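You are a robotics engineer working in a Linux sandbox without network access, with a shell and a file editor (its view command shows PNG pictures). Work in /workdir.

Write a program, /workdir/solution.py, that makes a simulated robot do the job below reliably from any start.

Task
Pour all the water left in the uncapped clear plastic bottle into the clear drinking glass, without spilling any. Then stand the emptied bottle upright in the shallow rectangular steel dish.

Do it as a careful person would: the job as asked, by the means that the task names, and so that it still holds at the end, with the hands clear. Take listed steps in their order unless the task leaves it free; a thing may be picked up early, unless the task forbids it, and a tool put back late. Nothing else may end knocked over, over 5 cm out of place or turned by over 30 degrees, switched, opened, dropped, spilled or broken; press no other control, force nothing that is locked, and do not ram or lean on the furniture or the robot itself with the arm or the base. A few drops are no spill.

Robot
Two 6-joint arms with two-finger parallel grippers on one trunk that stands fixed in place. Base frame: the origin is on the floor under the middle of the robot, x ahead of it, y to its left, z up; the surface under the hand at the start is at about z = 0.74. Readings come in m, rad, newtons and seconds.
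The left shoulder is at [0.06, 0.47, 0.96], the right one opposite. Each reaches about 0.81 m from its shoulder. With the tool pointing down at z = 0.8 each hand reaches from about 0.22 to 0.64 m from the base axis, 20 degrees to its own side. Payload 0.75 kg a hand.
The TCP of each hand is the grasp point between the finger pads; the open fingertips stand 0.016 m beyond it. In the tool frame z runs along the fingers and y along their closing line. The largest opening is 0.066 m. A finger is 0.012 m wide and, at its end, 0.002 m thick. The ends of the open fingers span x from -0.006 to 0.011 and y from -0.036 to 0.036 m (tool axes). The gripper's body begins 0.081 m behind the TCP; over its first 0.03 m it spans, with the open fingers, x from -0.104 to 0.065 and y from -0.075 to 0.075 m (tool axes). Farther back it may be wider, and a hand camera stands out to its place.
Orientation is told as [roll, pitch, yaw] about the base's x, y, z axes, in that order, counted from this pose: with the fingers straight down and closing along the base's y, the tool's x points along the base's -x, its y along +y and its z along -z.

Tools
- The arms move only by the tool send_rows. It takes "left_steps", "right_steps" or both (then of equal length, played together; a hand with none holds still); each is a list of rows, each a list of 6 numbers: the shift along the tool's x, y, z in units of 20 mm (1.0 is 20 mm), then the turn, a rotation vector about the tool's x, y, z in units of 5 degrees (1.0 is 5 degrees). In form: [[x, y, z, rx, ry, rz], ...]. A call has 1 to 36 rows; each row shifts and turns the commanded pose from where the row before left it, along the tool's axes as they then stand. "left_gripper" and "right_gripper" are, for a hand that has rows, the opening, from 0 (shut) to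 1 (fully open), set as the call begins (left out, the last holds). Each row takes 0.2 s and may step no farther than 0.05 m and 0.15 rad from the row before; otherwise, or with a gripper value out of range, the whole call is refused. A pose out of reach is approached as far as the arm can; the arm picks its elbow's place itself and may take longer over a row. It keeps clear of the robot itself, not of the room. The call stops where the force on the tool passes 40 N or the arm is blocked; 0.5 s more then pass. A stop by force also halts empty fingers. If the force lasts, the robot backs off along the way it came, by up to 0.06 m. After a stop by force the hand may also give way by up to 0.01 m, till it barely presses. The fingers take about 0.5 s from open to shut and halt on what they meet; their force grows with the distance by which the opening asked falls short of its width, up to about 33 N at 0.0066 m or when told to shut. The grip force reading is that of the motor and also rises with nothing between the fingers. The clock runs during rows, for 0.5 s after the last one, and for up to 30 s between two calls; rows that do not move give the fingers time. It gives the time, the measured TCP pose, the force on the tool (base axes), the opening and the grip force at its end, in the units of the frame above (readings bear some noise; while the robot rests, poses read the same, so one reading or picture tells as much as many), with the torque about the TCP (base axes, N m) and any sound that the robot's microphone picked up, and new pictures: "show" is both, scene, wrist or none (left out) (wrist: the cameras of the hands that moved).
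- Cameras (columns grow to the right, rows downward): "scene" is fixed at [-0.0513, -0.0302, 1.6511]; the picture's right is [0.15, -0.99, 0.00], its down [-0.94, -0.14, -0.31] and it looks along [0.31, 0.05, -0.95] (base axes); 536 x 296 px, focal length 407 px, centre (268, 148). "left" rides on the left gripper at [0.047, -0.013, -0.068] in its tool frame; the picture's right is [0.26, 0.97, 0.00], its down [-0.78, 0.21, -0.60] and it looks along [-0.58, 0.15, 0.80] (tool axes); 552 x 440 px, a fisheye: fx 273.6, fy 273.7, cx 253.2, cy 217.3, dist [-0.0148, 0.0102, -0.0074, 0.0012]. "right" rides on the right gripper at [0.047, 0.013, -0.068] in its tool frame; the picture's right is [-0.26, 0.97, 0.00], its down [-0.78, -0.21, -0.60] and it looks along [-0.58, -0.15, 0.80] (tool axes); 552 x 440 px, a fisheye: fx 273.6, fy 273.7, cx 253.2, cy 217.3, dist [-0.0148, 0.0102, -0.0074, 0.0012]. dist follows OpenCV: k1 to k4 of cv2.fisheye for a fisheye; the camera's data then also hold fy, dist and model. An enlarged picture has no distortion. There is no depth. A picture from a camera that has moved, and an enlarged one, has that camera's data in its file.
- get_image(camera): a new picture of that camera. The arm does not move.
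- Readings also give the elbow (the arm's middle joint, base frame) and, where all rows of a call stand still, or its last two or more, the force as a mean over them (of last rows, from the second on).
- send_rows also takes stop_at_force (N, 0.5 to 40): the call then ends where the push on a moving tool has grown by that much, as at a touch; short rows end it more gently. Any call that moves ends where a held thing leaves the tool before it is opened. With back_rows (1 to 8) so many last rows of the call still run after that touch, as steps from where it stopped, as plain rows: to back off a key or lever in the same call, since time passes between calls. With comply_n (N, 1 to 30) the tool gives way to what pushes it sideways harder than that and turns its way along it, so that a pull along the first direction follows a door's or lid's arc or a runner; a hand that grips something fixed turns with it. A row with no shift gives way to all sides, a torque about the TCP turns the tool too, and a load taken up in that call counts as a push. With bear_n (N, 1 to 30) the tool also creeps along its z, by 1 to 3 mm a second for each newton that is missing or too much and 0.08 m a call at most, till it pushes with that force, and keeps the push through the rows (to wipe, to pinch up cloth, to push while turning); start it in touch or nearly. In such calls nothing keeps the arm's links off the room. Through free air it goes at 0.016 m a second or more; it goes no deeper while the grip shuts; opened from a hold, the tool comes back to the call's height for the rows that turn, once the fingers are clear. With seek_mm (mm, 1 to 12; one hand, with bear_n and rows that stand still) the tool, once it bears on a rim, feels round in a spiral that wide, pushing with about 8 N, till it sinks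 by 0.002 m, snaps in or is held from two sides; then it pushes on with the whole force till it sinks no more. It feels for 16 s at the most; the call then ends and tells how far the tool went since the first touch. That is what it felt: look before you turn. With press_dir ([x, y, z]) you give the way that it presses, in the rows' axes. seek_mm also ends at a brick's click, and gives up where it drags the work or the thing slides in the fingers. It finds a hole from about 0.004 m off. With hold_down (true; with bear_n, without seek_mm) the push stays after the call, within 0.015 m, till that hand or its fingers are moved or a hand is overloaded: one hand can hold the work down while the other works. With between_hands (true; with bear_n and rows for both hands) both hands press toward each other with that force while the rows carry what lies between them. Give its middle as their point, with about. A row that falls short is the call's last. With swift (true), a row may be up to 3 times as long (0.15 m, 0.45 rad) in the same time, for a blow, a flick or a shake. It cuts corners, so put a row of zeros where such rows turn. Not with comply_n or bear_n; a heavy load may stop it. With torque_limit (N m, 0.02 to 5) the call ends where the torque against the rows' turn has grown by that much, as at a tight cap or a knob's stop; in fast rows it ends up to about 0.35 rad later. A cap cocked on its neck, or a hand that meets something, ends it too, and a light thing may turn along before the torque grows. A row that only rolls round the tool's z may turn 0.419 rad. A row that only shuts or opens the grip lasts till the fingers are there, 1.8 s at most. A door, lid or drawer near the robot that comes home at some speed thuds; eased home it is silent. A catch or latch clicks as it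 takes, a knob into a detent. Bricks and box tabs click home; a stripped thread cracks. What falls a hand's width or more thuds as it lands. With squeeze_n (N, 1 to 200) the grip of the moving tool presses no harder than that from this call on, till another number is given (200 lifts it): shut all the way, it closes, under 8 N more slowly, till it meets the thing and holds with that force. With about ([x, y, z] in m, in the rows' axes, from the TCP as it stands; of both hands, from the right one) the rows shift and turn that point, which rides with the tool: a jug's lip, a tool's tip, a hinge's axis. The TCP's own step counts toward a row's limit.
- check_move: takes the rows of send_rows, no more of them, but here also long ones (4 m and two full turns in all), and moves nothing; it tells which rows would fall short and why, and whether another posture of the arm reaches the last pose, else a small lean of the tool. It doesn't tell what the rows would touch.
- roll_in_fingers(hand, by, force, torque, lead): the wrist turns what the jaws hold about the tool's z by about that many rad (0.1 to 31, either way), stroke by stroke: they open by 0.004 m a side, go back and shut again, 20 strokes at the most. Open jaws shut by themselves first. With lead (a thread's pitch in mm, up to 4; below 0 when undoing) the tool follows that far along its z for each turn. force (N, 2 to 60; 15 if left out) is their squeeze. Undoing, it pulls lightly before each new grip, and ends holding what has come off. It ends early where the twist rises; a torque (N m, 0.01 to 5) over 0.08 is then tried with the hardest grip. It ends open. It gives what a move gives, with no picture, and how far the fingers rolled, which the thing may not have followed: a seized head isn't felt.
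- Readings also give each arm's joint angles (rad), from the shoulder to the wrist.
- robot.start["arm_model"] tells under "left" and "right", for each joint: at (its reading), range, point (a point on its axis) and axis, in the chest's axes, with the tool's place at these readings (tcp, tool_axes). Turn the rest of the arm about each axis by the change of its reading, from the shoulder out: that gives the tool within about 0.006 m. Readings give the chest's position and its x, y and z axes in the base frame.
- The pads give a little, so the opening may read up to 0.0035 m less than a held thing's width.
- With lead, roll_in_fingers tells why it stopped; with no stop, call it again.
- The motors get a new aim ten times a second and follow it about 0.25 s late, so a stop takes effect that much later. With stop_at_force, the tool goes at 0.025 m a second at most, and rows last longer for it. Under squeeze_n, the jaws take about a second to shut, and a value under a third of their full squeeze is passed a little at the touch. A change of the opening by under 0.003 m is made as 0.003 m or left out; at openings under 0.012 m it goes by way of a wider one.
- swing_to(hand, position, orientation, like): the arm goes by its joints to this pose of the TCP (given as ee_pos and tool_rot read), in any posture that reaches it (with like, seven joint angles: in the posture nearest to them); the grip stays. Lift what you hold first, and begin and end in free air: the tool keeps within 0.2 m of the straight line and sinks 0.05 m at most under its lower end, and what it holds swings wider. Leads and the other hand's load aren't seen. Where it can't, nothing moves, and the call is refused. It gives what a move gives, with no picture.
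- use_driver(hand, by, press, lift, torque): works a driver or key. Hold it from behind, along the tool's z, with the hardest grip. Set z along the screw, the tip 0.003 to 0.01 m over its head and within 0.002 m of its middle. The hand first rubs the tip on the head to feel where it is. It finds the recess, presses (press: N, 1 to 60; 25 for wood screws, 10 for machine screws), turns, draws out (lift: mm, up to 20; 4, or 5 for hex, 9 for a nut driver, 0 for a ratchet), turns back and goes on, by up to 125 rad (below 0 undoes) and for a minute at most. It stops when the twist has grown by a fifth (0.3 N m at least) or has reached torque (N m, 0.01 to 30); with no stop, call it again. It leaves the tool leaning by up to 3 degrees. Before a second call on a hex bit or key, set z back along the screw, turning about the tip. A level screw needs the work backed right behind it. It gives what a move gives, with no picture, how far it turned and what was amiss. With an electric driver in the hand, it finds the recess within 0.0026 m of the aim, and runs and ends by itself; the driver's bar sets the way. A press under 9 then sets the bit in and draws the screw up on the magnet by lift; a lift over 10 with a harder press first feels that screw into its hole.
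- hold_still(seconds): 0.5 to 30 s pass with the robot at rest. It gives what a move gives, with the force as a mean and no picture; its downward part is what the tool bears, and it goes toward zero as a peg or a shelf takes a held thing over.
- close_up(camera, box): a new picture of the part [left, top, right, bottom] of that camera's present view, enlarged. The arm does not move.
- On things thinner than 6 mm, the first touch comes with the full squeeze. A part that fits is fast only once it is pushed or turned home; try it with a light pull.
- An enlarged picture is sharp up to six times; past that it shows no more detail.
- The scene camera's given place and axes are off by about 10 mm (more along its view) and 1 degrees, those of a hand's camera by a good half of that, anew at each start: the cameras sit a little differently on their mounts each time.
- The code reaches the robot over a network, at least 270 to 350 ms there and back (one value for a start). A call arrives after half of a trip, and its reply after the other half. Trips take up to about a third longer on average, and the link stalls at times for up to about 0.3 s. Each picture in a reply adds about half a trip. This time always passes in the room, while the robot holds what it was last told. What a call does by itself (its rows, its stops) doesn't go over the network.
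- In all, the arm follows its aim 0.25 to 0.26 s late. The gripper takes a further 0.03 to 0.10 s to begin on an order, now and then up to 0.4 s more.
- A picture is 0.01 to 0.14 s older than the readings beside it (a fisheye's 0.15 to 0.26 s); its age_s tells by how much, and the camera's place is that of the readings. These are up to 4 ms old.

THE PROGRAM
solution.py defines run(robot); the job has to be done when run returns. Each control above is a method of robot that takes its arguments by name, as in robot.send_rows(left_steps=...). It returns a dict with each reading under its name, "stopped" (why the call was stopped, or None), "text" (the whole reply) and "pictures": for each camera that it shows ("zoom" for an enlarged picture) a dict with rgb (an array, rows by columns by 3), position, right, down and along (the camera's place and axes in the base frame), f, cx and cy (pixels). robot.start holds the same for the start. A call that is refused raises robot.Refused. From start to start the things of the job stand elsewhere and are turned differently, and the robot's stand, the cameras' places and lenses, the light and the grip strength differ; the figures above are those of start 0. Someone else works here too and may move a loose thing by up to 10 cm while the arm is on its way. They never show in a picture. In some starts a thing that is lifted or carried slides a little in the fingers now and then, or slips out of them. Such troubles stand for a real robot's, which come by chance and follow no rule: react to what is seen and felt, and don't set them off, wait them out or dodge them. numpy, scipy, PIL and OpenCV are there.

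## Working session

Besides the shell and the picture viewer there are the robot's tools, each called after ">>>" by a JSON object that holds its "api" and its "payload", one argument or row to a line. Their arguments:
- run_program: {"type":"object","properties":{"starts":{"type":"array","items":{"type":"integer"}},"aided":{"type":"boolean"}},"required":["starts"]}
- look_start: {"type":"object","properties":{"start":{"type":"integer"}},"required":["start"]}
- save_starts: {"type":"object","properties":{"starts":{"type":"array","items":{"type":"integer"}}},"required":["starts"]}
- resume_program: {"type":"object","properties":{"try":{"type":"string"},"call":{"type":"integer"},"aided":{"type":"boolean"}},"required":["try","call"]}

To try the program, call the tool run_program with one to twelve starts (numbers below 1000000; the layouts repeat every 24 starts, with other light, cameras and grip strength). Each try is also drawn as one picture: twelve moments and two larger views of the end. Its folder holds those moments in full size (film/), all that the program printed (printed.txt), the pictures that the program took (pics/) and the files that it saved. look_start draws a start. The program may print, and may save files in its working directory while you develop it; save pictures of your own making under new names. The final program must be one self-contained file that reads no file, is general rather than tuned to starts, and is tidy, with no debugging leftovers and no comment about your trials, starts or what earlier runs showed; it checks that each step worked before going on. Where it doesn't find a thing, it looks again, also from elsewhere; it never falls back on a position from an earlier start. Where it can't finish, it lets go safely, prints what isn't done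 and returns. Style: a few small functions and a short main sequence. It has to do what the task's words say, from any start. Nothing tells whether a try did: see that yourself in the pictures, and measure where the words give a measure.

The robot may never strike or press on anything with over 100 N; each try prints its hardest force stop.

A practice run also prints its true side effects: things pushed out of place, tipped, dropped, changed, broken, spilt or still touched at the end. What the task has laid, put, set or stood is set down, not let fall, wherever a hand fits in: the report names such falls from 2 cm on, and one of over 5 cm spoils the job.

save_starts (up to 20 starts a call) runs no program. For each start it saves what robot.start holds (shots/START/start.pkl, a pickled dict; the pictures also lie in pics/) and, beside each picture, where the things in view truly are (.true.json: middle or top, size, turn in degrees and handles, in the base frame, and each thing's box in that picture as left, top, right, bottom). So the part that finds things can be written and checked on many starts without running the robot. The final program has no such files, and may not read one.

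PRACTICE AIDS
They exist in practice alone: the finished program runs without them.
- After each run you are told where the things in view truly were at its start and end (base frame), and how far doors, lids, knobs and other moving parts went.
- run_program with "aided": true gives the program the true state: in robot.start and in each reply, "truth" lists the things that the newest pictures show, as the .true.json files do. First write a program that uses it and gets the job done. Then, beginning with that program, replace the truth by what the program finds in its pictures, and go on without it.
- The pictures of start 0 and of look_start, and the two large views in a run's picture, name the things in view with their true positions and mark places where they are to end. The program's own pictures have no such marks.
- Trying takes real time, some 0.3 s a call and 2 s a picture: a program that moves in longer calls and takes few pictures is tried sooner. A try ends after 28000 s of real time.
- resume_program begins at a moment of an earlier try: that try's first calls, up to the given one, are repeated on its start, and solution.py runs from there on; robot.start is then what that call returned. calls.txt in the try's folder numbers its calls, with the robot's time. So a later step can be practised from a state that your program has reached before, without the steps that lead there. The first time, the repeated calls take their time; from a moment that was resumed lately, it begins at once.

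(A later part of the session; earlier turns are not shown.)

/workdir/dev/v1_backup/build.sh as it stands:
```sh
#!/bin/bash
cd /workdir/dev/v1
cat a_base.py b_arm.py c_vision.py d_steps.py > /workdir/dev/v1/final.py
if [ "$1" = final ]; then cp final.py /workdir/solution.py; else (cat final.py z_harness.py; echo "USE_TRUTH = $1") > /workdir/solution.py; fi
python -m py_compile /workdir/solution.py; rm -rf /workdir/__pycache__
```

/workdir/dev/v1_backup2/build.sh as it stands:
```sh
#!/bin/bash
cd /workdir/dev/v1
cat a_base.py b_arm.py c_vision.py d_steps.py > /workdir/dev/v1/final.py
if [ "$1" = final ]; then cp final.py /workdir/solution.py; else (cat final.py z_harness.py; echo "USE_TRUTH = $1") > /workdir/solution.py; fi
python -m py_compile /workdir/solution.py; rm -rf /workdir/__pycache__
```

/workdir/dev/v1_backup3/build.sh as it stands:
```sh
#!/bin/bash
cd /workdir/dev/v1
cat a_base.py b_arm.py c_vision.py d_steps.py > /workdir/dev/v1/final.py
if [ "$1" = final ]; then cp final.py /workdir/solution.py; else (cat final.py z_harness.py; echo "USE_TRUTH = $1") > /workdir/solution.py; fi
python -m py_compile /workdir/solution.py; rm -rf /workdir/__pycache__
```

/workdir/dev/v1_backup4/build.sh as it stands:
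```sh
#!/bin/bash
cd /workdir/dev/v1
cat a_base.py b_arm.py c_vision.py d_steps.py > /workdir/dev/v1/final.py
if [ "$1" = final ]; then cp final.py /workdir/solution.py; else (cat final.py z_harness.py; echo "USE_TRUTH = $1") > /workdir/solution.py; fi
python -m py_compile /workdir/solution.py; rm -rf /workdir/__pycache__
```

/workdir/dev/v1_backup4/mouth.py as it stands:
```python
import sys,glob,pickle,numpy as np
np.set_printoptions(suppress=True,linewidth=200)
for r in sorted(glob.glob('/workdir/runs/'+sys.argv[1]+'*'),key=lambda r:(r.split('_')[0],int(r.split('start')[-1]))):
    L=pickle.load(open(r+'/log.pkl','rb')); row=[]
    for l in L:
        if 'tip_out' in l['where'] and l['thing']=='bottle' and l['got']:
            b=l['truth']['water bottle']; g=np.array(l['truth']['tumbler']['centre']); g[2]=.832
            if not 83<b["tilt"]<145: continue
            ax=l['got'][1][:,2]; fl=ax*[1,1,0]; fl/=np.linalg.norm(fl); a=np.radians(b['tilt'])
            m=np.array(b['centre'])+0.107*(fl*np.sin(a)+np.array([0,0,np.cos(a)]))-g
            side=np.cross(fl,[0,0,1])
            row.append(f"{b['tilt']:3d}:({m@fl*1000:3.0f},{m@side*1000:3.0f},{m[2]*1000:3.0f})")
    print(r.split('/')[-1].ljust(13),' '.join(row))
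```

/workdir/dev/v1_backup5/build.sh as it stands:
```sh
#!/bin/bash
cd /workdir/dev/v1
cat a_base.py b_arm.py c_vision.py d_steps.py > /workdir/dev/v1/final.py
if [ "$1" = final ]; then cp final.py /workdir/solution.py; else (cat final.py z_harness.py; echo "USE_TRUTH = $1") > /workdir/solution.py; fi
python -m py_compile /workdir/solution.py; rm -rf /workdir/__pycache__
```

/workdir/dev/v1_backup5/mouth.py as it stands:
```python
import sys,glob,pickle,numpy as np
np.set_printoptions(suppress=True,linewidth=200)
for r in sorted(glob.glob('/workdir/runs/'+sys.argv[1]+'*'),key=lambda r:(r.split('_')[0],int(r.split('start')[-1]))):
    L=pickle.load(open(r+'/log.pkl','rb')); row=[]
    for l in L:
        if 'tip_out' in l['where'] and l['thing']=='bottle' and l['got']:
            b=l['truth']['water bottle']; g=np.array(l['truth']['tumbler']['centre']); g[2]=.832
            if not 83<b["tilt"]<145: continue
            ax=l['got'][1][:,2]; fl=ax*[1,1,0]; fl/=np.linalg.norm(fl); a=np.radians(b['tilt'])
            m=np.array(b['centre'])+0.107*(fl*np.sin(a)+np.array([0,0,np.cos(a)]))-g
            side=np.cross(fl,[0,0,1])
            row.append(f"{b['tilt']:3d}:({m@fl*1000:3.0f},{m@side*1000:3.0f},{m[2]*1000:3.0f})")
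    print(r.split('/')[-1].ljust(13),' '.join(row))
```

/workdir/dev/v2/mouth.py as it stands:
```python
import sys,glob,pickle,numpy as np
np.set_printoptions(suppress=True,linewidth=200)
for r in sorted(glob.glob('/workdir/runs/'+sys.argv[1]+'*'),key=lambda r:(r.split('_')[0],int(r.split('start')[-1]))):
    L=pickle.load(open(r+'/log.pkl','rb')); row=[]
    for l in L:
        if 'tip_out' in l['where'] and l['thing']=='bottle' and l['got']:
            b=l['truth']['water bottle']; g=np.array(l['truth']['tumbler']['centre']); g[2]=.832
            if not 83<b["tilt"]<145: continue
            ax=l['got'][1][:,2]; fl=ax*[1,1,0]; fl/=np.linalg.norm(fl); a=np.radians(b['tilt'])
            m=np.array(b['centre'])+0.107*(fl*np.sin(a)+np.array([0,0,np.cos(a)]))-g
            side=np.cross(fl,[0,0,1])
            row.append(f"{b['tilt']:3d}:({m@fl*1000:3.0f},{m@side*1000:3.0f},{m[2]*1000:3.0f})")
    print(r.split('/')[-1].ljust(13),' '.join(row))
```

>>> {"api": "run_program", "payload": {
  "starts": [2012,2013,2014,2015,2016,2017,2018,2019,2020,2021,2022,2023],
  "aided": true
}}

```text
start 2012: the program ran to its end; ended at 278 s after 160 calls; force stops 0; side effects: none; picture: runs/033_start2012/film.png
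truly, at the start (base frame, m): water bottle middle [0.291, 0.116, 0.846], turned -154.0 degrees; tumbler middle [0.247, 0.224, 0.786], turned 100.0 degrees; steel parts dish top [0.365, -0.207, 0.742], turned -180.0 degrees; kitchen scale tare button middle [0.479, 0.285, 0.759], slid to -0.0 (shut 0.0, open 0.002); kitchen scale middle [0.565, 0.34, 0.749], turned -90.0 degrees; lid middle [0.35, 0.45, 0.746], turned -90.0 degrees; rudder gimbal middle [0.582, 0.147, 0.777], turned to 0.0 degrees (shut 0.0, open 26.0); steel box latch middle [0.695, 0.23, 0.817], turned to -0.0 degrees (shut 0.0, open 110.0); radio transmitter middle [0.584, 0.1, 0.768], turned -90.0 degrees; steel parts dish middle [0.365, -0.207, 0.75], turned -180.0 degrees; elevator stick middle [0.582, 0.053, 0.81], turned to 0.0 degrees (shut 0.0, open 26.0); cross screwdriver middle [0.575, 0.505, 0.755], turned -2.0 degrees; aileron gimbal middle [0.582, 0.053, 0.777], turned to 0.0 degrees (shut 0.0, open 26.0); checker step key middle [0.512, -0.138, 0.759], slid to -0.0 (shut 0.0, open 0.002); cell checker middle [0.53, -0.11, 0.749], turned -90.0 degrees; steel box lid middle [0.774, 0.23, 0.831], turned to -0.0 degrees (shut 0.0, open 100.0)
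truly, at the end (base frame, m): water bottle middle [0.363, -0.208, 0.849], turned -169.0 degrees; tumbler middle [0.247, 0.224, 0.786], turned 100.0 degrees; steel parts dish top [0.365, -0.207, 0.742], turned -180.0 degrees; steel parts dish middle [0.365, -0.207, 0.75], turned -180.0 degrees; elevator stick middle [0.582, 0.053, 0.81], turned to 0.0 degrees (shut 0.0, open 26.0); three-cell battery pack middle [0.528, -0.346, 0.754], turned -76.0 degrees; transmitter power switch middle [0.542, 0.105, 0.79], slid to 0.0 (shut 0.0, open 0.01); checker step key middle [0.512, -0.138, 0.759], slid to -0.0 (shut 0.0, open 0.002); throttle stick middle [0.568, 0.147, 0.806], turned to -26.0 degrees (shut -26.0, open 26.0); aileron gimbal middle [0.582, 0.053, 0.777], turned to 0.0 degrees (shut 0.0, open 26.0); cell checker middle [0.53, -0.11, 0.749], turned -90.0 degrees; radio transmitter middle [0.584, 0.1, 0.768], turned -90.0 degrees; motor hold switch middle [0.628, 0.034, 0.804], turned to 18.0 degrees (shut -18.0, open 18.0); four-cell battery pack middle [0.6, -0.331, 0.754], turned -99.0 degrees; rudder gimbal middle [0.582, 0.147, 0.777], turned to 0.0 degrees (shut 0.0, open 26.0); checker lead middle [0.599, -0.15, 0.743]
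truly, parts that move: kitchen scale tare button slides from 0 (shut) to 2 (open) mm: -0 at the start, -0 to -0 on the way, -0 at the end; rudder gimbal turns from 0 (shut) to 26 (open) degrees: 0 at the start, 0 to 0 on the way, 0 at the end; steel box latch turns from 0 (shut) to 110 (open) degrees: -0 at the start, -0 to -0 on the way, -0 at the end; elevator stick turns from 0 (shut) to 26 (open) degrees: 0 at the start, 0 to 0 on the way, 0 at the end; aileron gimbal turns from 0 (shut) to 26 (open) degrees: 0 at the start, 0 to 0 on the way, 0 at the end; checker step key slides from 0 (shut) to 2 (open) mm: -0 at the start, -0 to -0 on the way, -0 at the end; steel box lid turns from 0 (shut) to 100 (open) degrees: -0 at the start, -0 to -0 on the way, -0 at the end; throttle stick turns from -26 (shut) to 26 (open) degrees: -26 at the start, -26 to -26 on the way, -26 at the end

start 2013: the program ran to its end; ended at 287 s after 160 calls; force stops 0; side effects: none; picture: runs/033_start2013/film.png
truly, at the start (base frame, m): water bottle middle [0.24, 0.005, 0.846], turned -45.0 degrees; tumbler middle [0.341, 0.289, 0.786], turned -77.0 degrees; steel parts dish top [0.338, -0.235, 0.742], turned -176.0 degrees; kitchen scale tare button middle [0.479, 0.285, 0.759], slid to -0.0 (shut 0.0, open 0.002); elevator stick middle [0.582, 0.053, 0.81], turned to 0.0 degrees (shut 0.0, open 26.0); steel parts dish middle [0.338, -0.235, 0.75], turned -176.0 degrees; radio transmitter middle [0.584, 0.1, 0.768], turned -90.0 degrees; rudder gimbal middle [0.582, 0.147, 0.777], turned to 0.0 degrees (shut 0.0, open 26.0); aileron gimbal middle [0.582, 0.053, 0.777], turned to 0.0 degrees (shut 0.0, open 26.0); checker step key middle [0.512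, -0.138, 0.759], slid to -0.0 (shut 0.0, open 0.002); cell checker middle [0.53, -0.11, 0.749], turned -90.0 degrees; kitchen scale middle [0.565, 0.34, 0.749], turned -90.0 degrees; lid middle [0.35, 0.45, 0.746], turned -90.0 degrees; steel box latch middle [0.695, 0.23, 0.817], turned to -0.0 degrees (shut 0.0, open 110.0)
truly, at the end (base frame, m): water bottle middle [0.343, -0.236, 0.849], turned -71.0 degrees; tumbler middle [0.341, 0.289, 0.786], turned -77.0 degrees; steel parts dish top [0.339, -0.235, 0.742], turned -176.0 degrees; steel parts dish middle [0.339, -0.235, 0.75], turned -176.0 degrees; three-cell battery pack middle [0.528, -0.346, 0.754], turned -76.0 degrees; checker step key middle [0.512, -0.138, 0.759], slid to -0.0 (shut 0.0, open 0.002); elevator stick middle [0.582, 0.053, 0.81], turned to 0.0 degrees (shut 0.0, open 26.0); transmitter power switch middle [0.542, 0.105, 0.79], slid to 0.0 (shut 0.0, open 0.01); four-cell battery pack middle [0.6, -0.331, 0.754], turned -99.0 degrees; cell checker middle [0.53, -0.11, 0.749], turned -90.0 degrees; throttle stick middle [0.568, 0.147, 0.806], turned to -26.0 degrees (shut -26.0, open 26.0); aileron gimbal middle [0.582, 0.053, 0.777], turned to 0.0 degrees (shut 0.0, open 26.0); motor hold switch middle [0.628, 0.034, 0.804], turned to 18.0 degrees (shut -18.0, open 18.0); radio transmitter middle [0.584, 0.1, 0.768], turned -90.0 degrees
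truly, parts that move: kitchen scale tare button slides from 0 (shut) to 2 (open) mm: -0 at the start, -0 to -0 on the way, -0 at the end; elevator stick turns from 0 (shut) to 26 (open) degrees: 0 at the start, 0 to 0 on the way, 0 at the end; rudder gimbal turns from 0 (shut) to 26 (open) degrees: 0 at the start, 0 to 0 on the way, 0 at the end; aileron gimbal turns from 0 (shut) to 26 (open) degrees: 0 at the start, 0 to 0 on the way, 0 at the end; checker step key slides from 0 (shut) to 2 (open) mm: -0 at the start, -0 to -0 on the way, -0 at the end; steel box latch turns from 0 (shut) to 110 (open) degrees: -0 at the start, -0 to -0 on the way, -0 at the end; throttle stick turns from -26 (shut) to 26 (open) degrees: -26 at the start, -26 to -26 on the way, -26 at the end; transmitter power switch slides from 0 (shut) to 10 (open) mm: 0 at the start, 0 to 0 on the way, 0 at the end

start 2014: the program ran to its end; ended at 215 s after 128 calls; force stops 0; side effects: none; picture: runs/033_start2014/film.png
truly, at the start (base frame, m): water bottle middle [0.384, -0.024, 0.846], turned 60.0 degrees; tumbler middle [0.291, 0.174, 0.786], turned 82.0 degrees; steel parts dish top [0.29, -0.159, 0.742], turned -111.0 degrees; steel parts dish middle [0.29, -0.159, 0.75], turned -111.0 degrees; checker step key middle [0.512, -0.138, 0.759], slid to -0.0 (shut 0.0, open 0.002); kitchen scale tare button middle [0.479, 0.285, 0.759], slid to -0.0 (shut 0.0, open 0.002); cell checker middle [0.53, -0.11, 0.749], turned -90.0 degrees; radio transmitter middle [0.584, 0.1, 0.768], turned -90.0 degrees; rudder gimbal middle [0.582, 0.147, 0.777], turned to 0.0 degrees (shut 0.0, open 26.0); three-cell battery pack middle [0.528, -0.345, 0.754], turned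 -76.0 degrees; checker lead middle [0.599, -0.15, 0.743]; lid middle [0.35, 0.45, 0.746], turned -90.0 degrees; kitchen scale middle [0.565, 0.34, 0.749], turned -90.0 degrees; checker plug middle [0.629, -0.206, 0.745], turned 175.0 degrees; steel box latch middle [0.695, 0.23, 0.817], turned to -0.0 degrees (shut 0.0, open 110.0); four-cell battery pack middle [0.6, -0.33, 0.754], turned -99.0 degrees
truly, at the end (base frame, m): water bottle middle [0.291, -0.159, 0.849], turned 48.0 degrees; tumbler middle [0.291, 0.174, 0.786], turned 82.0 degrees; steel parts dish top [0.29, -0.159, 0.742], turned -111.0 degrees; steel parts dish middle [0.29, -0.159, 0.75], turned -111.0 degrees; checker step key middle [0.512, -0.138, 0.759], slid to -0.0 (shut 0.0, open 0.002); cell checker middle [0.53, -0.11, 0.749], turned -90.0 degrees; aileron gimbal middle [0.582, 0.053, 0.777], turned to 0.0 degrees (shut 0.0, open 26.0)
truly, parts that move: checker step key slides from 0 (shut) to 2 (open) mm: -0 at the start, -0 to -0 on the way, -0 at the end; kitchen scale tare button slides from 0 (shut) to 2 (open) mm: -0 at the start, -0 to -0 on the way, -0 at the end; rudder gimbal turns from 0 (shut) to 26 (open) degrees: 0 at the start, 0 to 0 on the way, 0 at the end; steel box latch turns from 0 (shut) to 110 (open) degrees: -0 at the start, -0 to -0 on the way, -0 at the end; throttle stick turns from -26 (shut) to 26 (open) degrees: -26 at the start, -26 to -26 on the way, -26 at the end; transmitter power switch slides from 0 (shut) to 10 (open) mm: 0 at the start, 0 to 0 on the way, 0 at the end; aileron gimbal turns from 0 (shut) to 26 (open) degrees: 0 at the start, 0 to 0 on the way, 0 at the end; elevator stick turns from 0 (shut) to 26 (open) degrees: 0 at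 the start, 0 to 0 on the way, 0 at the end

start 2015: the program ran to its end; ended at 201 s after 121 calls; force stops 0; side effects: none; picture: runs/033_start2015/film.png
truly, at the start (base frame, m): water bottle middle [0.439, 0.084, 0.846], turned -153.0 degrees; tumbler middle [0.422, 0.262, 0.786], turned -53.0 degrees; steel parts dish top [0.423, -0.057, 0.742], turned 16.0 degrees; steel parts dish middle [0.423, -0.057, 0.75], turned 16.0 degrees; checker step key middle [0.562, -0.138, 0.759], slid to -0.0 (shut 0.0, open 0.002); cell checker middle [0.58, -0.11, 0.749], turned -90.0 degrees; elevator stick middle [0.632, 0.053, 0.81], turned to 0.0 degrees (shut 0.0, open 26.0); kitchen scale tare button middle [0.529, 0.285, 0.759], slid to -0.0 (shut 0.0, open 0.002); aileron gimbal middle [0.632, 0.053, 0.777], turned to 0.0 degrees (shut 0.0, open 26.0); radio transmitter middle [0.634, 0.1, 0.768], turned -90.0 degrees; lid middle [0.4, 0.45, 0.746], turned -90.0 degrees; rudder gimbal middle [0.632, 0.147, 0.777], turned to 0.0 degrees (shut 0.0, open 26.0); checker lead middle [0.649, -0.15, 0.743]; kitchen scale middle [0.615, 0.34, 0.749], turned -90.0 degrees
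truly, at the end (base frame, m): water bottle middle [0.423, -0.061, 0.849], turned -145.0 degrees; tumbler middle [0.422, 0.262, 0.786], turned -53.0 degrees; steel parts dish top [0.423, -0.057, 0.742], turned 16.0 degrees; steel parts dish middle [0.423, -0.057, 0.75], turned 16.0 degrees; elevator stick middle [0.632, 0.053, 0.81], turned to 0.0 degrees (shut 0.0, open 26.0); checker step key middle [0.562, -0.138, 0.759], slid to -0.0 (shut 0.0, open 0.002); aileron gimbal middle [0.632, 0.053, 0.777], turned to 0.0 degrees (shut 0.0, open 26.0); cell checker middle [0.58, -0.11, 0.749], turned -90.0 degrees; radio transmitter middle [0.634, 0.1, 0.768], turned -90.0 degrees; three-cell battery pack middle [0.578, -0.346, 0.754], turned -76.0 degrees; rudder gimbal middle [0.632, 0.147, 0.777], turned to 0.0 degrees (shut 0.0, open 26.0); four-cell battery pack middle [0.65, -0.331, 0.754], turned -99.0 degrees; checker lead middle [0.649, -0.15, 0.743]
truly, parts that move: checker step key slides from 0 (shut) to 2 (open) mm: -0 at the start, -0 to -0 on the way, -0 at the end; elevator stick turns from 0 (shut) to 26 (open) degrees: 0 at the start, 0 to 0 on the way, 0 at the end; kitchen scale tare button slides from 0 (shut) to 2 (open) mm: -0 at the start, -0 to -0 on the way, -0 at the end; aileron gimbal turns from 0 (shut) to 26 (open) degrees: 0 at the start, 0 to 0 on the way, 0 at the end; rudder gimbal turns from 0 (shut) to 26 (open) degrees: 0 at the start, 0 to 0 on the way, 0 at the end; transmitter power switch slides from 0 (shut) to 10 (open) mm: 0 at the start, 0 to 0 on the way, 0 at the end; steel box latch turns from 0 (shut) to 110 (open) degrees: -0 at the start, -0 to -0 on the way, -0 at the end; steel box lid turns from 0 (shut) to 100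 (open) degrees: -0 at the start, -0 to -0 on the way, -0 at the end

start 2016: the program ran to its end; ended at 211 s after 123 calls; force stops 0; side effects: none; picture: runs/033_start2016/film.png
truly, at the start (base frame, m): water bottle middle [0.234, 0.071, 0.846], turned 26.0 degrees; tumbler middle [0.38, 0.137, 0.786], turned 155.0 degrees; steel parts dish top [0.256, -0.107, 0.742], turned -5.0 degrees; steel parts dish middle [0.256, -0.107, 0.75], turned -5.0 degrees; checker step key middle [0.512, -0.138, 0.759], slid to -0.0 (shut 0.0, open 0.002); throttle stick middle [0.568, 0.147, 0.806], turned to -26.0 degrees (shut -26.0, open 26.0); cell checker middle [0.53, -0.11, 0.749], turned -90.0 degrees; kitchen scale tare button middle [0.479, 0.285, 0.759], slid to -0.0 (shut 0.0, open 0.002); elevator stick middle [0.582, 0.053, 0.81], turned to 0.0 degrees (shut 0.0, open 26.0); radio transmitter middle [0.584, 0.1, 0.768], turned -90.0 degrees; rudder gimbal middle [0.582, 0.147, 0.777], turned to 0.0 degrees (shut 0.0, open 26.0); aileron gimbal middle [0.582, 0.053, 0.777], turned to 0.0 degrees (shut 0.0, open 26.0); checker lead middle [0.599, -0.15, 0.743]; lid middle [0.35, 0.45, 0.746], turned -90.0 degrees; kitchen scale middle [0.565, 0.34, 0.749], turned -90.0 degrees; checker plug middle [0.629, -0.206, 0.745], turned 175.0 degrees
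truly, at the end (base frame, m): water bottle middle [0.255, -0.11, 0.849], turned 27.0 degrees; tumbler middle [0.38, 0.137, 0.786], turned 155.0 degrees; steel parts dish top [0.256, -0.107, 0.742], turned -5.0 degrees; steel parts dish middle [0.256, -0.107, 0.75], turned -5.0 degrees; checker step key middle [0.512, -0.138, 0.759], slid to -0.0 (shut 0.0, open 0.002); cell checker middle [0.53, -0.11, 0.749], turned -90.0 degrees; elevator stick middle [0.582, 0.053, 0.81], turned to 0.0 degrees (shut 0.0, open 26.0)
truly, parts that move: checker step key slides from 0 (shut) to 2 (open) mm: -0 at the start, -0 to -0 on the way, -0 at the end; throttle stick turns from -26 (shut) to 26 (open) degrees: -26 at the start, -26 to -26 on the way, -26 at the end; kitchen scale tare button slides from 0 (shut) to 2 (open) mm: -0 at the start, -0 to -0 on the way, -0 at the end; elevator stick turns from 0 (shut) to 26 (open) degrees: 0 at the start, 0 to 0 on the way, 0 at the end; rudder gimbal turns from 0 (shut) to 26 (open) degrees: 0 at the start, 0 to 0 on the way, 0 at the end; aileron gimbal turns from 0 (shut) to 26 (open) degrees: 0 at the start, 0 to 0 on the way, 0 at the end; steel box latch turns from 0 (shut) to 110 (open) degrees: -0 at the start, -0 to -0 on the way, -0 at the end; transmitter power switch slides from 0 (shut) to 10 (open) mm: 0 at the start, 0 to 0 on the way, 0 at the end

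start 2017: the program ran to its end; ended at 273 s after 156 calls; force stops 0; side effects: none; picture: runs/033_start2017/film.png
truly, at the start (base frame, m): water bottle middle [0.285, 0.097, 0.846], turned -37.0 degrees; tumbler middle [0.365, 0.346, 0.786], turned -41.0 degrees; steel parts dish top [0.464, -0.115, 0.742], turned -53.0 degrees; steel parts dish middle [0.464, -0.115, 0.75], turned -53.0 degrees
truly, at the end (base frame, m): water bottle middle [0.468, -0.116, 0.849], turned -73.0 degrees; tumbler middle [0.365, 0.346, 0.786], turned -41.0 degrees; steel parts dish top [0.464, -0.115, 0.742], turned -53.0 degrees; throttle stick middle [0.618, 0.147, 0.806], turned to -26.0 degrees (shut -26.0, open 26.0); steel parts dish middle [0.464, -0.115, 0.75], turned -53.0 degrees; transmitter power switch middle [0.592, 0.105, 0.79], slid to 0.0 (shut 0.0, open 0.01); elevator stick middle [0.632, 0.053, 0.81], turned to 0.0 degrees (shut 0.0, open 26.0); checker step key middle [0.562, -0.138, 0.759], slid to -0.0 (shut 0.0, open 0.002); cell checker middle [0.58, -0.11, 0.749], turned -90.0 degrees; rudder gimbal middle [0.632, 0.147, 0.777], turned to 0.0 degrees (shut 0.0, open 26.0); aileron gimbal middle [0.632, 0.053, 0.777], turned to 0.0 degrees (shut 0.0, open 26.0); radio transmitter middle [0.634, 0.1, 0.768], turned -90.0 degrees; motor hold switch middle [0.678, 0.034, 0.804], turned to 18.0 degrees (shut -18.0, open 18.0); kitchen scale tare button middle [0.529, 0.285, 0.759], slid to -0.0 (shut 0.0, open 0.002); checker lead middle [0.649, -0.15, 0.743]; three-cell battery pack middle [0.578, -0.346, 0.754], turned -76.0 degrees
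truly, parts that move: kitchen scale tare button slides from 0 (shut) to 2 (open) mm: -0 at the start, -0 to -0 on the way, -0 at the end; rudder gimbal turns from 0 (shut) to 26 (open) degrees: 0 at the start, 0 to 0 on the way, 0 at the end; elevator stick turns from 0 (shut) to 26 (open) degrees: 0 at the start, 0 to 0 on the way, 0 at the end; aileron gimbal turns from 0 (shut) to 26 (open) degrees: 0 at the start, 0 to 0 on the way, 0 at the end; steel box latch turns from 0 (shut) to 110 (open) degrees: -0 at the start, -0 to -0 on the way, -0 at the end; steel box lid turns from 0 (shut) to 100 (open) degrees: -0 at the start, -0 to -0 on the way, -0 at the end; tester knob turns from -120 (shut) to 120 (open) degrees: 0 at the start, 0 to 0 on the way, 0 at the end; checker step key slides from 0 (shut) to 2 (open) mm: -0 at the start, -0 to -0 on the way, -0 at the end

start 2018: the program ran to its end; ended at 218 s after 131 calls; force stops 0; side effects: none; picture: runs/033_start2018/film.png
truly, at the start (base frame, m): water bottle middle [0.299, 0.05, 0.846], turned -165.0 degrees; tumbler middle [0.374, 0.336, 0.786], turned 60.0 degrees; steel parts dish top [0.282, -0.091, 0.742], turned 16.0 degrees; steel parts dish middle [0.282, -0.091, 0.75], turned 16.0 degrees; checker step key middle [0.512, -0.088, 0.759], slid to -0.0 (shut 0.0, open 0.002); cell checker middle [0.53, -0.06, 0.749], turned -90.0 degrees; kitchen scale tare button middle [0.479, 0.335, 0.759], slid to -0.0 (shut 0.0, open 0.002); lid middle [0.35, 0.5, 0.746], turned -90.0 degrees; kitchen scale middle [0.565, 0.39, 0.749], turned -90.0 degrees; transmitter power switch middle [0.542, 0.155, 0.79], slid to 0.0 (shut 0.0, open 0.01); aileron gimbal middle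 [0.582, 0.103, 0.777], turned to 0.0 degrees (shut 0.0, open 26.0); checker lead middle [0.599, -0.1, 0.743]; radio transmitter middle [0.584, 0.15, 0.768], turned -90.0 degrees; three-cell battery pack middle [0.528, -0.296, 0.754], turned -76.0 degrees; cross screwdriver middle [0.575, 0.555, 0.755], turned -2.0 degrees; checker plug middle [0.629, -0.156, 0.745], turned 175.0 degrees
truly, at the end (base frame, m): water bottle middle [0.284, -0.095, 0.849], turned -172.0 degrees; tumbler middle [0.374, 0.336, 0.786], turned 60.0 degrees; steel parts dish top [0.282, -0.091, 0.742], turned 16.0 degrees; steel parts dish middle [0.282, -0.091, 0.75], turned 16.0 degrees; checker step key middle [0.512, -0.088, 0.759], slid to -0.0 (shut 0.0, open 0.002); cell checker middle [0.53, -0.06, 0.749], turned -90.0 degrees; transmitter power switch middle [0.542, 0.155, 0.79], slid to 0.0 (shut 0.0, open 0.01)
truly, parts that move: checker step key slides from 0 (shut) to 2 (open) mm: -0 at the start, -0 to -0 on the way, -0 at the end; kitchen scale tare button slides from 0 (shut) to 2 (open) mm: -0 at the start, -0 to -0 on the way, -0 at the end; transmitter power switch slides from 0 (shut) to 10 (open) mm: 0 at the start, 0 to 0 on the way, 0 at the end; aileron gimbal turns from 0 (shut) to 26 (open) degrees: 0 at the start, 0 to 0 on the way, 0 at the end; steel box latch turns from 0 (shut) to 110 (open) degrees: -0 at the start, -0 to -0 on the way, -0 at the end; rudder gimbal turns from 0 (shut) to 26 (open) degrees: 0 at the start, 0 to 0 on the way, 0 at the end; throttle stick turns from -26 (shut) to 26 (open) degrees: -26 at the start, -26 to -26 on the way, -26 at the end; left case latch turns from 0 (shut) to 146 (open) degrees: 146 at the start, 146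 to 146 on the way, 146 at the end

start 2019: the program ran to its end; ended at 209 s after 124 calls; force stops 0; side effects: none; picture: runs/033_start2019/film.png
truly, at the start (base frame, m): water bottle middle [0.405, 0.115, 0.846], turned 62.0 degrees; tumbler middle [0.337, 0.29, 0.786], turned 93.0 degrees; steel parts dish top [0.295, -0.092, 0.742], turned -60.0 degrees; steel parts dish middle [0.295, -0.092, 0.75], turned -60.0 degrees; cell checker middle [0.53, -0.06, 0.749], turned -90.0 degrees; aileron gimbal middle [0.582, 0.103, 0.777], turned to 0.0 degrees (shut 0.0, open 26.0); kitchen scale tare button middle [0.479, 0.335, 0.759], slid to -0.0 (shut 0.0, open 0.002); radio transmitter middle [0.584, 0.15, 0.768], turned -90.0 degrees; checker lead middle [0.599, -0.1, 0.743]
truly, at the end (base frame, m): water bottle middle [0.293, -0.092, 0.849], turned 50.0 degrees; tumbler middle [0.337, 0.29, 0.786], turned 93.0 degrees; steel parts dish top [0.295, -0.092, 0.742], turned -60.0 degrees; steel parts dish middle [0.295, -0.092, 0.75], turned -60.0 degrees; cell checker middle [0.53, -0.06, 0.749], turned -90.0 degrees; aileron gimbal middle [0.582, 0.103, 0.777], turned to 0.0 degrees (shut 0.0, open 26.0); radio transmitter middle [0.584, 0.15, 0.768], turned -90.0 degrees; three-cell battery pack middle [0.528, -0.296, 0.754], turned -76.0 degrees; checker lead middle [0.599, -0.1, 0.743]
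truly, parts that move: aileron gimbal turns from 0 (shut) to 26 (open) degrees: 0 at the start, 0 to 0 on the way, 0 at the end; kitchen scale tare button slides from 0 (shut) to 2 (open) mm: -0 at the start, -0 to -0 on the way, -0 at the end; steel box latch turns from 0 (shut) to 110 (open) degrees: -0 at the start, -0 to -0 on the way, -0 at the end; steel box lid turns from 0 (shut) to 100 (open) degrees: -0 at the start, -0 to -0 on the way, -0 at the end; rudder gimbal turns from 0 (shut) to 26 (open) degrees: 0 at the start, 0 to 0 on the way, 0 at the end; transmitter power switch slides from 0 (shut) to 10 (open) mm: 0 at the start, 0 to 0 on the way, 0 at the end; throttle stick turns from -26 (shut) to 26 (open) degrees: -26 at the start, -26 to -26 on the way, -26 at the end; elevator stick turns from 0 (shut) to 26 (open) degrees: 0 at the start, 0 to 0 on the way, 0 at the end

start 2020: the program ran to its end; ended at 281 s after 164 calls; force stops 0; side effects: none; picture: runs/033_start2020/film.png
truly, at the start (base frame, m): water bottle middle [0.284, -0.064, 0.846], turned 16.0 degrees; tumbler middle [0.326, 0.22, 0.786], turned 84.0 degrees; steel parts dish top [0.461, -0.149, 0.742], turned -125.0 degrees; steel parts dish middle [0.461, -0.149, 0.75], turned -125.0 degrees; kitchen scale tare button middle [0.529, 0.235, 0.759], slid to -0.0 (shut 0.0, open 0.002); throttle stick middle [0.618, 0.097, 0.806], turned to -26.0 degrees (shut -26.0, open 26.0); cell checker middle [0.58, -0.16, 0.749], turned -90.0 degrees; elevator stick middle [0.632, 0.003, 0.81], turned to 0.0 degrees (shut 0.0, open 26.0); radio transmitter middle [0.634, 0.05, 0.768], turned -90.0 degrees; rudder gimbal middle [0.632, 0.097, 0.777],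 turned to 0.0 degrees (shut 0.0, open 26.0); lid middle [0.4, 0.4, 0.746], turned -90.0 degrees; aileron gimbal middle [0.632, 0.003, 0.777], turned to 0.0 degrees (shut 0.0, open 26.0); kitchen scale middle [0.615, 0.29, 0.749], turned -90.0 degrees; checker lead middle [0.649, -0.2, 0.743]
truly, at the end (base frame, m): water bottle middle [0.465, -0.148, 0.849], turned -33.0 degrees; tumbler middle [0.326, 0.22, 0.786], turned 84.0 degrees; steel parts dish top [0.461, -0.149, 0.742], turned -125.0 degrees; steel parts dish middle [0.461, -0.149, 0.75], turned -125.0 degrees; checker step key middle [0.562, -0.188, 0.759], slid to -0.0 (shut 0.0, open 0.002); throttle stick middle [0.618, 0.097, 0.806], turned to -26.0 degrees (shut -26.0, open 26.0); cell checker middle [0.58, -0.16, 0.749], turned -90.0 degrees; elevator stick middle [0.632, 0.003, 0.81], turned to 0.0 degrees (shut 0.0, open 26.0); rudder gimbal middle [0.632, 0.097, 0.777], turned to 0.0 degrees (shut 0.0, open 26.0); radio transmitter middle [0.634, 0.05, 0.768], turned -90.0 degrees; aileron gimbal middle [0.632, 0.003, 0.777], turned to 0.0 degrees (shut 0.0, open 26.0); checker lead middle [0.649, -0.2, 0.743]; motor hold switch middle [0.678, -0.016, 0.804], turned to 18.0 degrees (shut -18.0, open 18.0); kitchen scale tare button middle [0.529, 0.235, 0.759], slid to -0.0 (shut 0.0, open 0.002); three-cell battery pack middle [0.578, -0.395, 0.754], turned -76.0 degrees; checker plug middle [0.679, -0.256, 0.745], turned 175.0 degrees
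truly, parts that move: kitchen scale tare button slides from 0 (shut) to 2 (open) mm: -0 at the start, -0 to -0 on the way, -0 at the end; throttle stick turns from -26 (shut) to 26 (open) degrees: -26 at the start, -26 to -26 on the way, -26 at the end; elevator stick turns from 0 (shut) to 26 (open) degrees: 0 at the start, 0 to 0 on the way, 0 at the end; rudder gimbal turns from 0 (shut) to 26 (open) degrees: 0 at the start, 0 to 0 on the way, 0 at the end; aileron gimbal turns from 0 (shut) to 26 (open) degrees: 0 at the start, 0 to 0 on the way, 0 at the end; transmitter power switch slides from 0 (shut) to 10 (open) mm: 0 at the start, 0 to 0 on the way, 0 at the end; steel box latch turns from 0 (shut) to 110 (open) degrees: -0 at the start, -0 to -0 on the way, -0 at the end; steel box lid turns from 0 (shut) to 100 (open) degrees: -0 at the start, -0 to -0 on the way, -0 at the end

start 2021: the program ran to its end; ended at 389 s after 211 calls; force stops 0; side effects: none; picture: runs/033_start2021/film.png
truly, at the start (base frame, m): water bottle middle [0.345, 0.07, 0.846], turned -142.0 degrees; tumbler middle [0.412, 0.368, 0.786], turned -103.0 degrees; steel parts dish top [0.293, -0.1, 0.742], turned 161.0 degrees; steel parts dish middle [0.293, -0.1, 0.75], turned 161.0 degrees; kitchen scale tare button middle [0.529, 0.285, 0.759], slid to -0.0 (shut 0.0, open 0.002); lid middle [0.4, 0.45, 0.746], turned -90.0 degrees; kitchen scale middle [0.615, 0.34, 0.749], turned -90.0 degrees; throttle stick middle [0.618, 0.147, 0.806], turned to -26.0 degrees (shut -26.0, open 26.0); checker step key middle [0.562, -0.138, 0.759], slid to -0.0 (shut 0.0, open 0.002); elevator stick middle [0.632, 0.053, 0.81], turned to 0.0 degrees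 (shut 0.0, open 26.0); rudder gimbal middle [0.632, 0.147, 0.777], turned to 0.0 degrees (shut 0.0, open 26.0); cell checker middle [0.58, -0.11, 0.749], turned -90.0 degrees; cross screwdriver middle [0.625, 0.505, 0.755], turned -2.0 degrees; radio transmitter middle [0.634, 0.1, 0.768], turned -90.0 degrees; aileron gimbal middle [0.632, 0.053, 0.777], turned to 0.0 degrees (shut 0.0, open 26.0); steel box latch middle [0.745, 0.23, 0.817], turned to -0.0 degrees (shut 0.0, open 110.0)
truly, at the end (base frame, m): water bottle middle [0.295, -0.1, 0.849], turned -113.0 degrees; tumbler middle [0.412, 0.368, 0.786], turned -103.0 degrees; steel parts dish top [0.293, -0.1, 0.742], turned 161.0 degrees; steel parts dish middle [0.293, -0.1, 0.75], turned 161.0 degrees; transmitter power switch middle [0.592, 0.105, 0.79], slid to 0.0 (shut 0.0, open 0.01); checker step key middle [0.562, -0.138, 0.759], slid to -0.0 (shut 0.0, open 0.002); throttle stick middle [0.618, 0.147, 0.806], turned to -26.0 degrees (shut -26.0, open 26.0); cell checker middle [0.58, -0.11, 0.749], turned -90.0 degrees; radio transmitter middle [0.634, 0.1, 0.768], turned -90.0 degrees; kitchen scale tare button middle [0.529, 0.285, 0.759], slid to -0.0 (shut 0.0, open 0.002); rudder gimbal middle [0.632, 0.147, 0.777], turned to 0.0 degrees (shut 0.0, open 26.0); aileron gimbal middle [0.632, 0.053, 0.777], turned to 0.0 degrees (shut 0.0, open 26.0)
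truly, parts that move: kitchen scale tare button slides from 0 (shut) to 2 (open) mm: -0 at the start, -0 to -0 on the way, -0 at the end; throttle stick turns from -26 (shut) to 26 (open) degrees: -26 at the start, -26 to -26 on the way, -26 at the end; checker step key slides from 0 (shut) to 2 (open) mm: -0 at the start, -0 to -0 on the way, -0 at the end; elevator stick turns from 0 (shut) to 26 (open) degrees: 0 at the start, 0 to 0 on the way, 0 at the end; rudder gimbal turns from 0 (shut) to 26 (open) degrees: 0 at the start, 0 to 0 on the way, 0 at the end; aileron gimbal turns from 0 (shut) to 26 (open) degrees: 0 at the start, 0 to 0 on the way, 0 at the end; steel box latch turns from 0 (shut) to 110 (open) degrees: -0 at the start, -0 to -0 on the way, -0 at the end; transmitter power switch slides from 0 (shut) to 10 (open) mm: 0 at the start, 0 to 0 on the way, 0 at the end

start 2022: the program ran to its end; ended at 230 s after 133 calls; force stops 0; side effects: none; picture: runs/033_start2022/film.png
truly, at the start (base frame, m): water bottle middle [0.3, -0.057, 0.846], turned -17.0 degrees; tumbler middle [0.249, 0.08, 0.786], turned 6.0 degrees; steel parts dish top [0.258, -0.24, 0.742], turned -157.0 degrees; throttle stick middle [0.568, 0.097, 0.806], turned to -26.0 degrees (shut -26.0, open 26.0); elevator stick middle [0.582, 0.003, 0.81], turned to 0.0 degrees (shut 0.0, open 26.0); radio transmitter middle [0.584, 0.05, 0.768], turned -90.0 degrees; rudder gimbal middle [0.582, 0.097, 0.777], turned to 0.0 degrees (shut 0.0, open 26.0); aileron gimbal middle [0.582, 0.003, 0.777], turned to 0.0 degrees (shut 0.0, open 26.0); kitchen scale tare button middle [0.479, 0.235, 0.759], slid to -0.0 (shut 0.0, open 0.002); steel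 parts dish middle [0.258, -0.24, 0.75], turned -157.0 degrees; cell checker middle [0.53, -0.16, 0.749], turned -90.0 degrees; kitchen scale middle [0.565, 0.29, 0.749], turned -90.0 degrees; steel box latch middle [0.695, 0.18, 0.817], turned to -0.0 degrees (shut 0.0, open 110.0); lid middle [0.35, 0.4, 0.746], turned -90.0 degrees
truly, at the end (base frame, m): water bottle middle [0.261, -0.24, 0.849], turned -21.0 degrees; tumbler middle [0.249, 0.08, 0.786], turned 6.0 degrees; steel parts dish top [0.259, -0.24, 0.742], turned -157.0 degrees; steel parts dish middle [0.259, -0.24, 0.75], turned -157.0 degrees; three-cell battery pack middle [0.528, -0.396, 0.754], turned -76.0 degrees; cell checker middle [0.53, -0.16, 0.749], turned -90.0 degrees; transmitter power switch middle [0.542, 0.055, 0.79], slid to 0.0 (shut 0.0, open 0.01)
truly, parts that move: throttle stick turns from -26 (shut) to 26 (open) degrees: -26 at the start, -26 to -26 on the way, -26 at the end; elevator stick turns from 0 (shut) to 26 (open) degrees: 0 at the start, 0 to 0 on the way, 0 at the end; rudder gimbal turns from 0 (shut) to 26 (open) degrees: 0 at the start, 0 to 0 on the way, 0 at the end; aileron gimbal turns from 0 (shut) to 26 (open) degrees: 0 at the start, 0 to 0 on the way, 0 at the end; kitchen scale tare button slides from 0 (shut) to 2 (open) mm: -0 at the start, -0 to -0 on the way, -0 at the end; steel box latch turns from 0 (shut) to 110 (open) degrees: -0 at the start, -0 to -0 on the way, -0 at the end; transmitter power switch slides from 0 (shut) to 10 (open) mm: 0 at the start, 0 to 0 on the way, 0 at the end; left case latch turns from 0 (shut) to 146 (open) degrees: 146 at the start, 146 to 146 on the way, 146 at the end

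start 2023: the program ran to its end; ended at 201 s after 120 calls; force stops 0; side effects: none; picture: runs/033_start2023/film.png
truly, at the start (base frame, m): water bottle middle [0.325, 0.094, 0.846], turned 8.0 degrees; tumbler middle [0.467, 0.166, 0.786], turned -180.0 degrees; steel parts dish top [0.447, -0.113, 0.742], turned -36.0 degrees; steel parts dish middle [0.447, -0.113, 0.75], turned -36.0 degrees; cell checker middle [0.58, -0.11, 0.749], turned -90.0 degrees; elevator stick middle [0.632, 0.053, 0.81], turned to 0.0 degrees (shut 0.0, open 26.0); aileron gimbal middle [0.632, 0.053, 0.777], turned to 0.0 degrees (shut 0.0, open 26.0); radio transmitter middle [0.634, 0.1, 0.768], turned -90.0 degrees; kitchen scale tare button middle [0.529, 0.285, 0.759], slid to -0.0 (shut 0.0, open 0.002); checker lead middle [0.649, -0.15, 0.743]; rudder gimbal middle [0.632, 0.147, 0.777], turned to 0.0 degrees (shut 0.0, open 26.0)
truly, at the end (base frame, m): water bottle middle [0.446, -0.11, 0.849], turned 26.0 degrees; tumbler middle [0.467, 0.166, 0.786], turned -180.0 degrees; steel parts dish top [0.447, -0.113, 0.742], turned -36.0 degrees; steel parts dish middle [0.447, -0.113, 0.75], turned -36.0 degrees; checker step key middle [0.562, -0.138, 0.759], slid to -0.0 (shut 0.0, open 0.002); elevator stick middle [0.632, 0.053, 0.81], turned to 0.0 degrees (shut 0.0, open 26.0); cell checker middle [0.58, -0.11, 0.749], turned -90.0 degrees; aileron gimbal middle [0.632, 0.053, 0.777], turned to 0.0 degrees (shut 0.0, open 26.0); radio transmitter middle [0.634, 0.1, 0.768], turned -90.0 degrees; three-cell battery pack middle [0.578, -0.346, 0.754], turned -76.0 degrees; checker lead middle [0.649, -0.15, 0.743]; rudder gimbal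 middle [0.632, 0.147, 0.777], turned to 0.0 degrees (shut 0.0, open 26.0); four-cell battery pack middle [0.65, -0.331, 0.754], turned -99.0 degrees; checker plug middle [0.679, -0.206, 0.745], turned 175.0 degrees; servo horn middle [0.757, 0.022, 0.781], turned to 22.0 degrees (shut -70.0, open 70.0)
truly, parts that move: elevator stick turns from 0 (shut) to 26 (open) degrees: 0 at the start, 0 to 0 on the way, 0 at the end; aileron gimbal turns from 0 (shut) to 26 (open) degrees: 0 at the start, 0 to 0 on the way, 0 at the end; kitchen scale tare button slides from 0 (shut) to 2 (open) mm: -0 at the start, -0 to -0 on the way, -0 at the end; rudder gimbal turns from 0 (shut) to 26 (open) degrees: 0 at the start, 0 to 0 on the way, 0 at the end; checker step key slides from 0 (shut) to 2 (open) mm: -0 at the start, -0 to -0 on the way, -0 at the end; steel box latch turns from 0 (shut) to 110 (open) degrees: -0 at the start, -0 to -0 on the way, -0 at the end; servo horn turns from -70 (shut) to 70 (open) degrees: 22 at the start, 22 to 22 on the way, 22 at the end; steel box lid turns from 0 (shut) to 100 (open) degrees: -0 at the start, -0 to -0 on the way, -0 at the end
```

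```bash
cd /workdir/dev/v2; python rep.py 033; python mouth.py 033; grep -c "out of reach" /workdir/runs/033*/out.txt | grep -v ":0"
```

```text
033_start2012 end [-2. -1. 99.] 0 min [0.43, 0.53, 0.61] n 6 6 3 
      65.7 l clasp 43; 72.2 l clasp 57; 74.0 hang 105 t1 lift; 213.5 r clasp 48; 220.2 r clasp 58; 222.0 hang 113 t1 lift
033_start2013 end [ 4. -1. 99.] 0 min [0.44, 0.73, 0.7] n 7 6 2 
      76.2 l clasp 39; 82.7 l clasp 56; 84.6 hang 103 t1 lift; !!spot 28 stand_in_dish/pick_up/note_glass left glass None None off None; 230.0 r clasp 41; 236.6 r clasp 58; 238.5 hang 116 t0 lift
033_start2014 end [ 1.  0. 99.] 0 min [0.5, 0.7, 0.65] n 8 6 3 
      75.4 l clasp 34; 82.3 l clasp 53; 84.1 hang 114 t1 lift
033_start2015 end [ 0. -4. 99.] 0 min [0.48, 0.56, 0.52] n 6 6 2 
      63.8 l clasp 44; 70.0 l clasp 59; 71.8 hang 112 t2 lift; 161.2 hang 119 t9 carry
033_start2016 end [-1. -3. 99.] 0 min [0.47, 0.72, 0.64] n 7 6 3 
      68.1 l clasp 37; 74.8 l clasp 56; 77.2 hang 114 t1 lift; 156.8 slide 52>50 tip_out/tip
033_start2017 end [ 4. -1. 99.] 0 min [0.47, 0.72, 0.61] n 6 6 2 
      66.4 l clasp 39; 73.0 l clasp 55; 74.8 hang 114 t1 lift; !!spot 27 stand_in_dish/pick_up/note_glass left glass None None off None; 213.7 r clasp 37; 220.4 r clasp 54; 222.3 hang 98 t1 lift
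033_start2018 end [ 2. -4. 99.] 0 min [0.46, 0.74, 0.67] n 8 6 3 
      77.9 l clasp 43; 84.2 l clasp 56; 86.1 hang 113 t1 lift
033_start2019 end [-2.  0. 99.] 0 min [0.43, 0.57, 0.52] n 6 6 4 
      65.1 l clasp 39; 71.8 l clasp 57; 73.6 hang 126 t1 lift
033_start2020 end [ 4.  1. 99.] 0 min [0.45, 0.7, 0.59] n 7 6 3 
      69.3 l clasp 41; 76.0 l clasp 56; 78.7 hang 119 t1 lift; !!spot 28 stand_in_dish/pick_up/note_glass left glass None None off None; 219.6 r clasp 36; 226.7 r clasp 55; 228.5 hang 111 t0 lift
033_start2021 end [ 2.  0. 99.] 0 min [0.46, 0.73, 0.51] n 7 6 2 
      79.8 l clasp 38; 86.5 l clasp 55; 88.3 hang 107 t1 lift; 98.1 STOP pour/bring_over/carry stopped in row 10 (left hand): the held thing left the tool; the comma; 98.1 slide 55>28 bring_over/carry; 98.1 hang 182 t3 carry; 104.4 slide 28>26 bring_over/put_back/carry; 156.6 l clasp 37; 163.7 l clasp 54; 165.6 hang 105 t1 lift; 224.3 slide 54>52 tip_out/tip; !!spot 35 stand_in_dish/pick_up/note_glass left glass None None off None; 315.5 r clasp 43; 322.1 r clasp 57; 324.1 hang 113 t1 lift; FALSE 6 dish survey 0.51
033_start2022 end [ 2.  0. 99.] 0 min [0.41, 0.64, 0.67] n 9 6 4 
      81.2 r clasp 36; 87.9 r clasp 55; 89.7 hang 114 t1 lift
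033_start2023 end [-1.  3. 99.] 0 min [0.45, 0.7, 0.61] n 7 6 2 
      65.8 l clasp 38; 72.3 l clasp 56; 74.1 hang 116 t2 lift; 86.4 hang 126 t6 carry; 163.6 hang 117 t4 carry
033_start2012  86:(-24, -1, 72) 116:(-15, -3, 54) 132:(-12, -0, 50)
033_start2013  89:(-25,  5, 70) 118:( -9, -3, 52) 135:(-14, -1, 49)
033_start2014  85:(-17, -3, 74) 117:(-10, -4, 51) 132:(-12, -4, 47)
033_start2015  89:(-20,  1, 79) 120:(-15,  9, 57) 130:( -3, -6, 62)
033_start2016  88:(-25, -7, 75) 118:(-12, -9, 49) 134:(-10,  3, 53)
033_start2017  88:(-20, -7, 79) 119:(-15, -9, 57) 134:(-11,-15, 55)
033_start2018  89:(-18, -6, 75) 120:(-14,  4, 58) 130:(  0,-10, 61)
033_start2019  88:(-20,  1, 74) 119:(-17,  5, 53) 133:(-14, -5, 54)
033_start2020  84:(-18,-10, 79) 117:(-12,-12, 60) 135:(-14, -4, 56)
033_start2021  88:(-21, -2, 73) 120:( -9,  7, 51) 134:(-11,  0, 52)
033_start2022  88:(-23,  6, 71) 119:(-17,  3, 53) 133:(-12, -1, 52)
033_start2023  89:(-21, -1, 73) 120:(-15, -1, 60) 133:( -9, -8, 58)
```

```bash
cd /workdir/dev/v2; ls; cat build.sh; wc -l *.py
```

```text
a_base.py
b_arm.py
build.sh
c_vision.py
d_steps.py
e1.py
e2.py
e3.py
e4.py
e5.py
e6.py
e7.py
e8.py
ed.py
final.py
map.py
map2.py
mouth.py
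plan4.py
plan7.py
rep.py
show.py
slides.py
t1.py
t2.py
t3.py
t4.py
t5.py
t6.py
t7.py
t8.py
vis.py
wet.py
z_fake.py
z_harness.py
#!/bin/bash
cd /workdir/dev/v2
cat a_base.py b_arm.py c_vision.py d_steps.py > /workdir/dev/v2/final.py
if [ "$1" = final ]; then cp final.py /workdir/solution.py; else (cat final.py z_harness.py; echo "USE_TRUTH = $1") > /workdir/solution.py; fi
python -m py_compile /workdir/solution.py; rm -rf /workdir/__pycache__
   116 a_base.py
   178 b_arm.py
   186 c_vision.py
   418 d_steps.py
    80 e1.py
    13 e2.py
     3 e3.py
     5 e4.py
    52 e5.py
    51 e6.py
    48 e7.py
    13 e8.py
     9 ed.py
   898 final.py
    20 map.py
    20 map2.py
    13 mouth.py
    20 plan4.py
    18 plan7.py
    33 rep.py
    14 show.py
    14 slides.py
    12 t1.py
    11 t2.py
    22 t3.py
    11 t4.py
    11 t5.py
    10 t6.py
    16 t7.py
    15 t8.py
    19 vis.py
    13 wet.py
    21 z_fake.py
    75 z_harness.py
  2458 total
```

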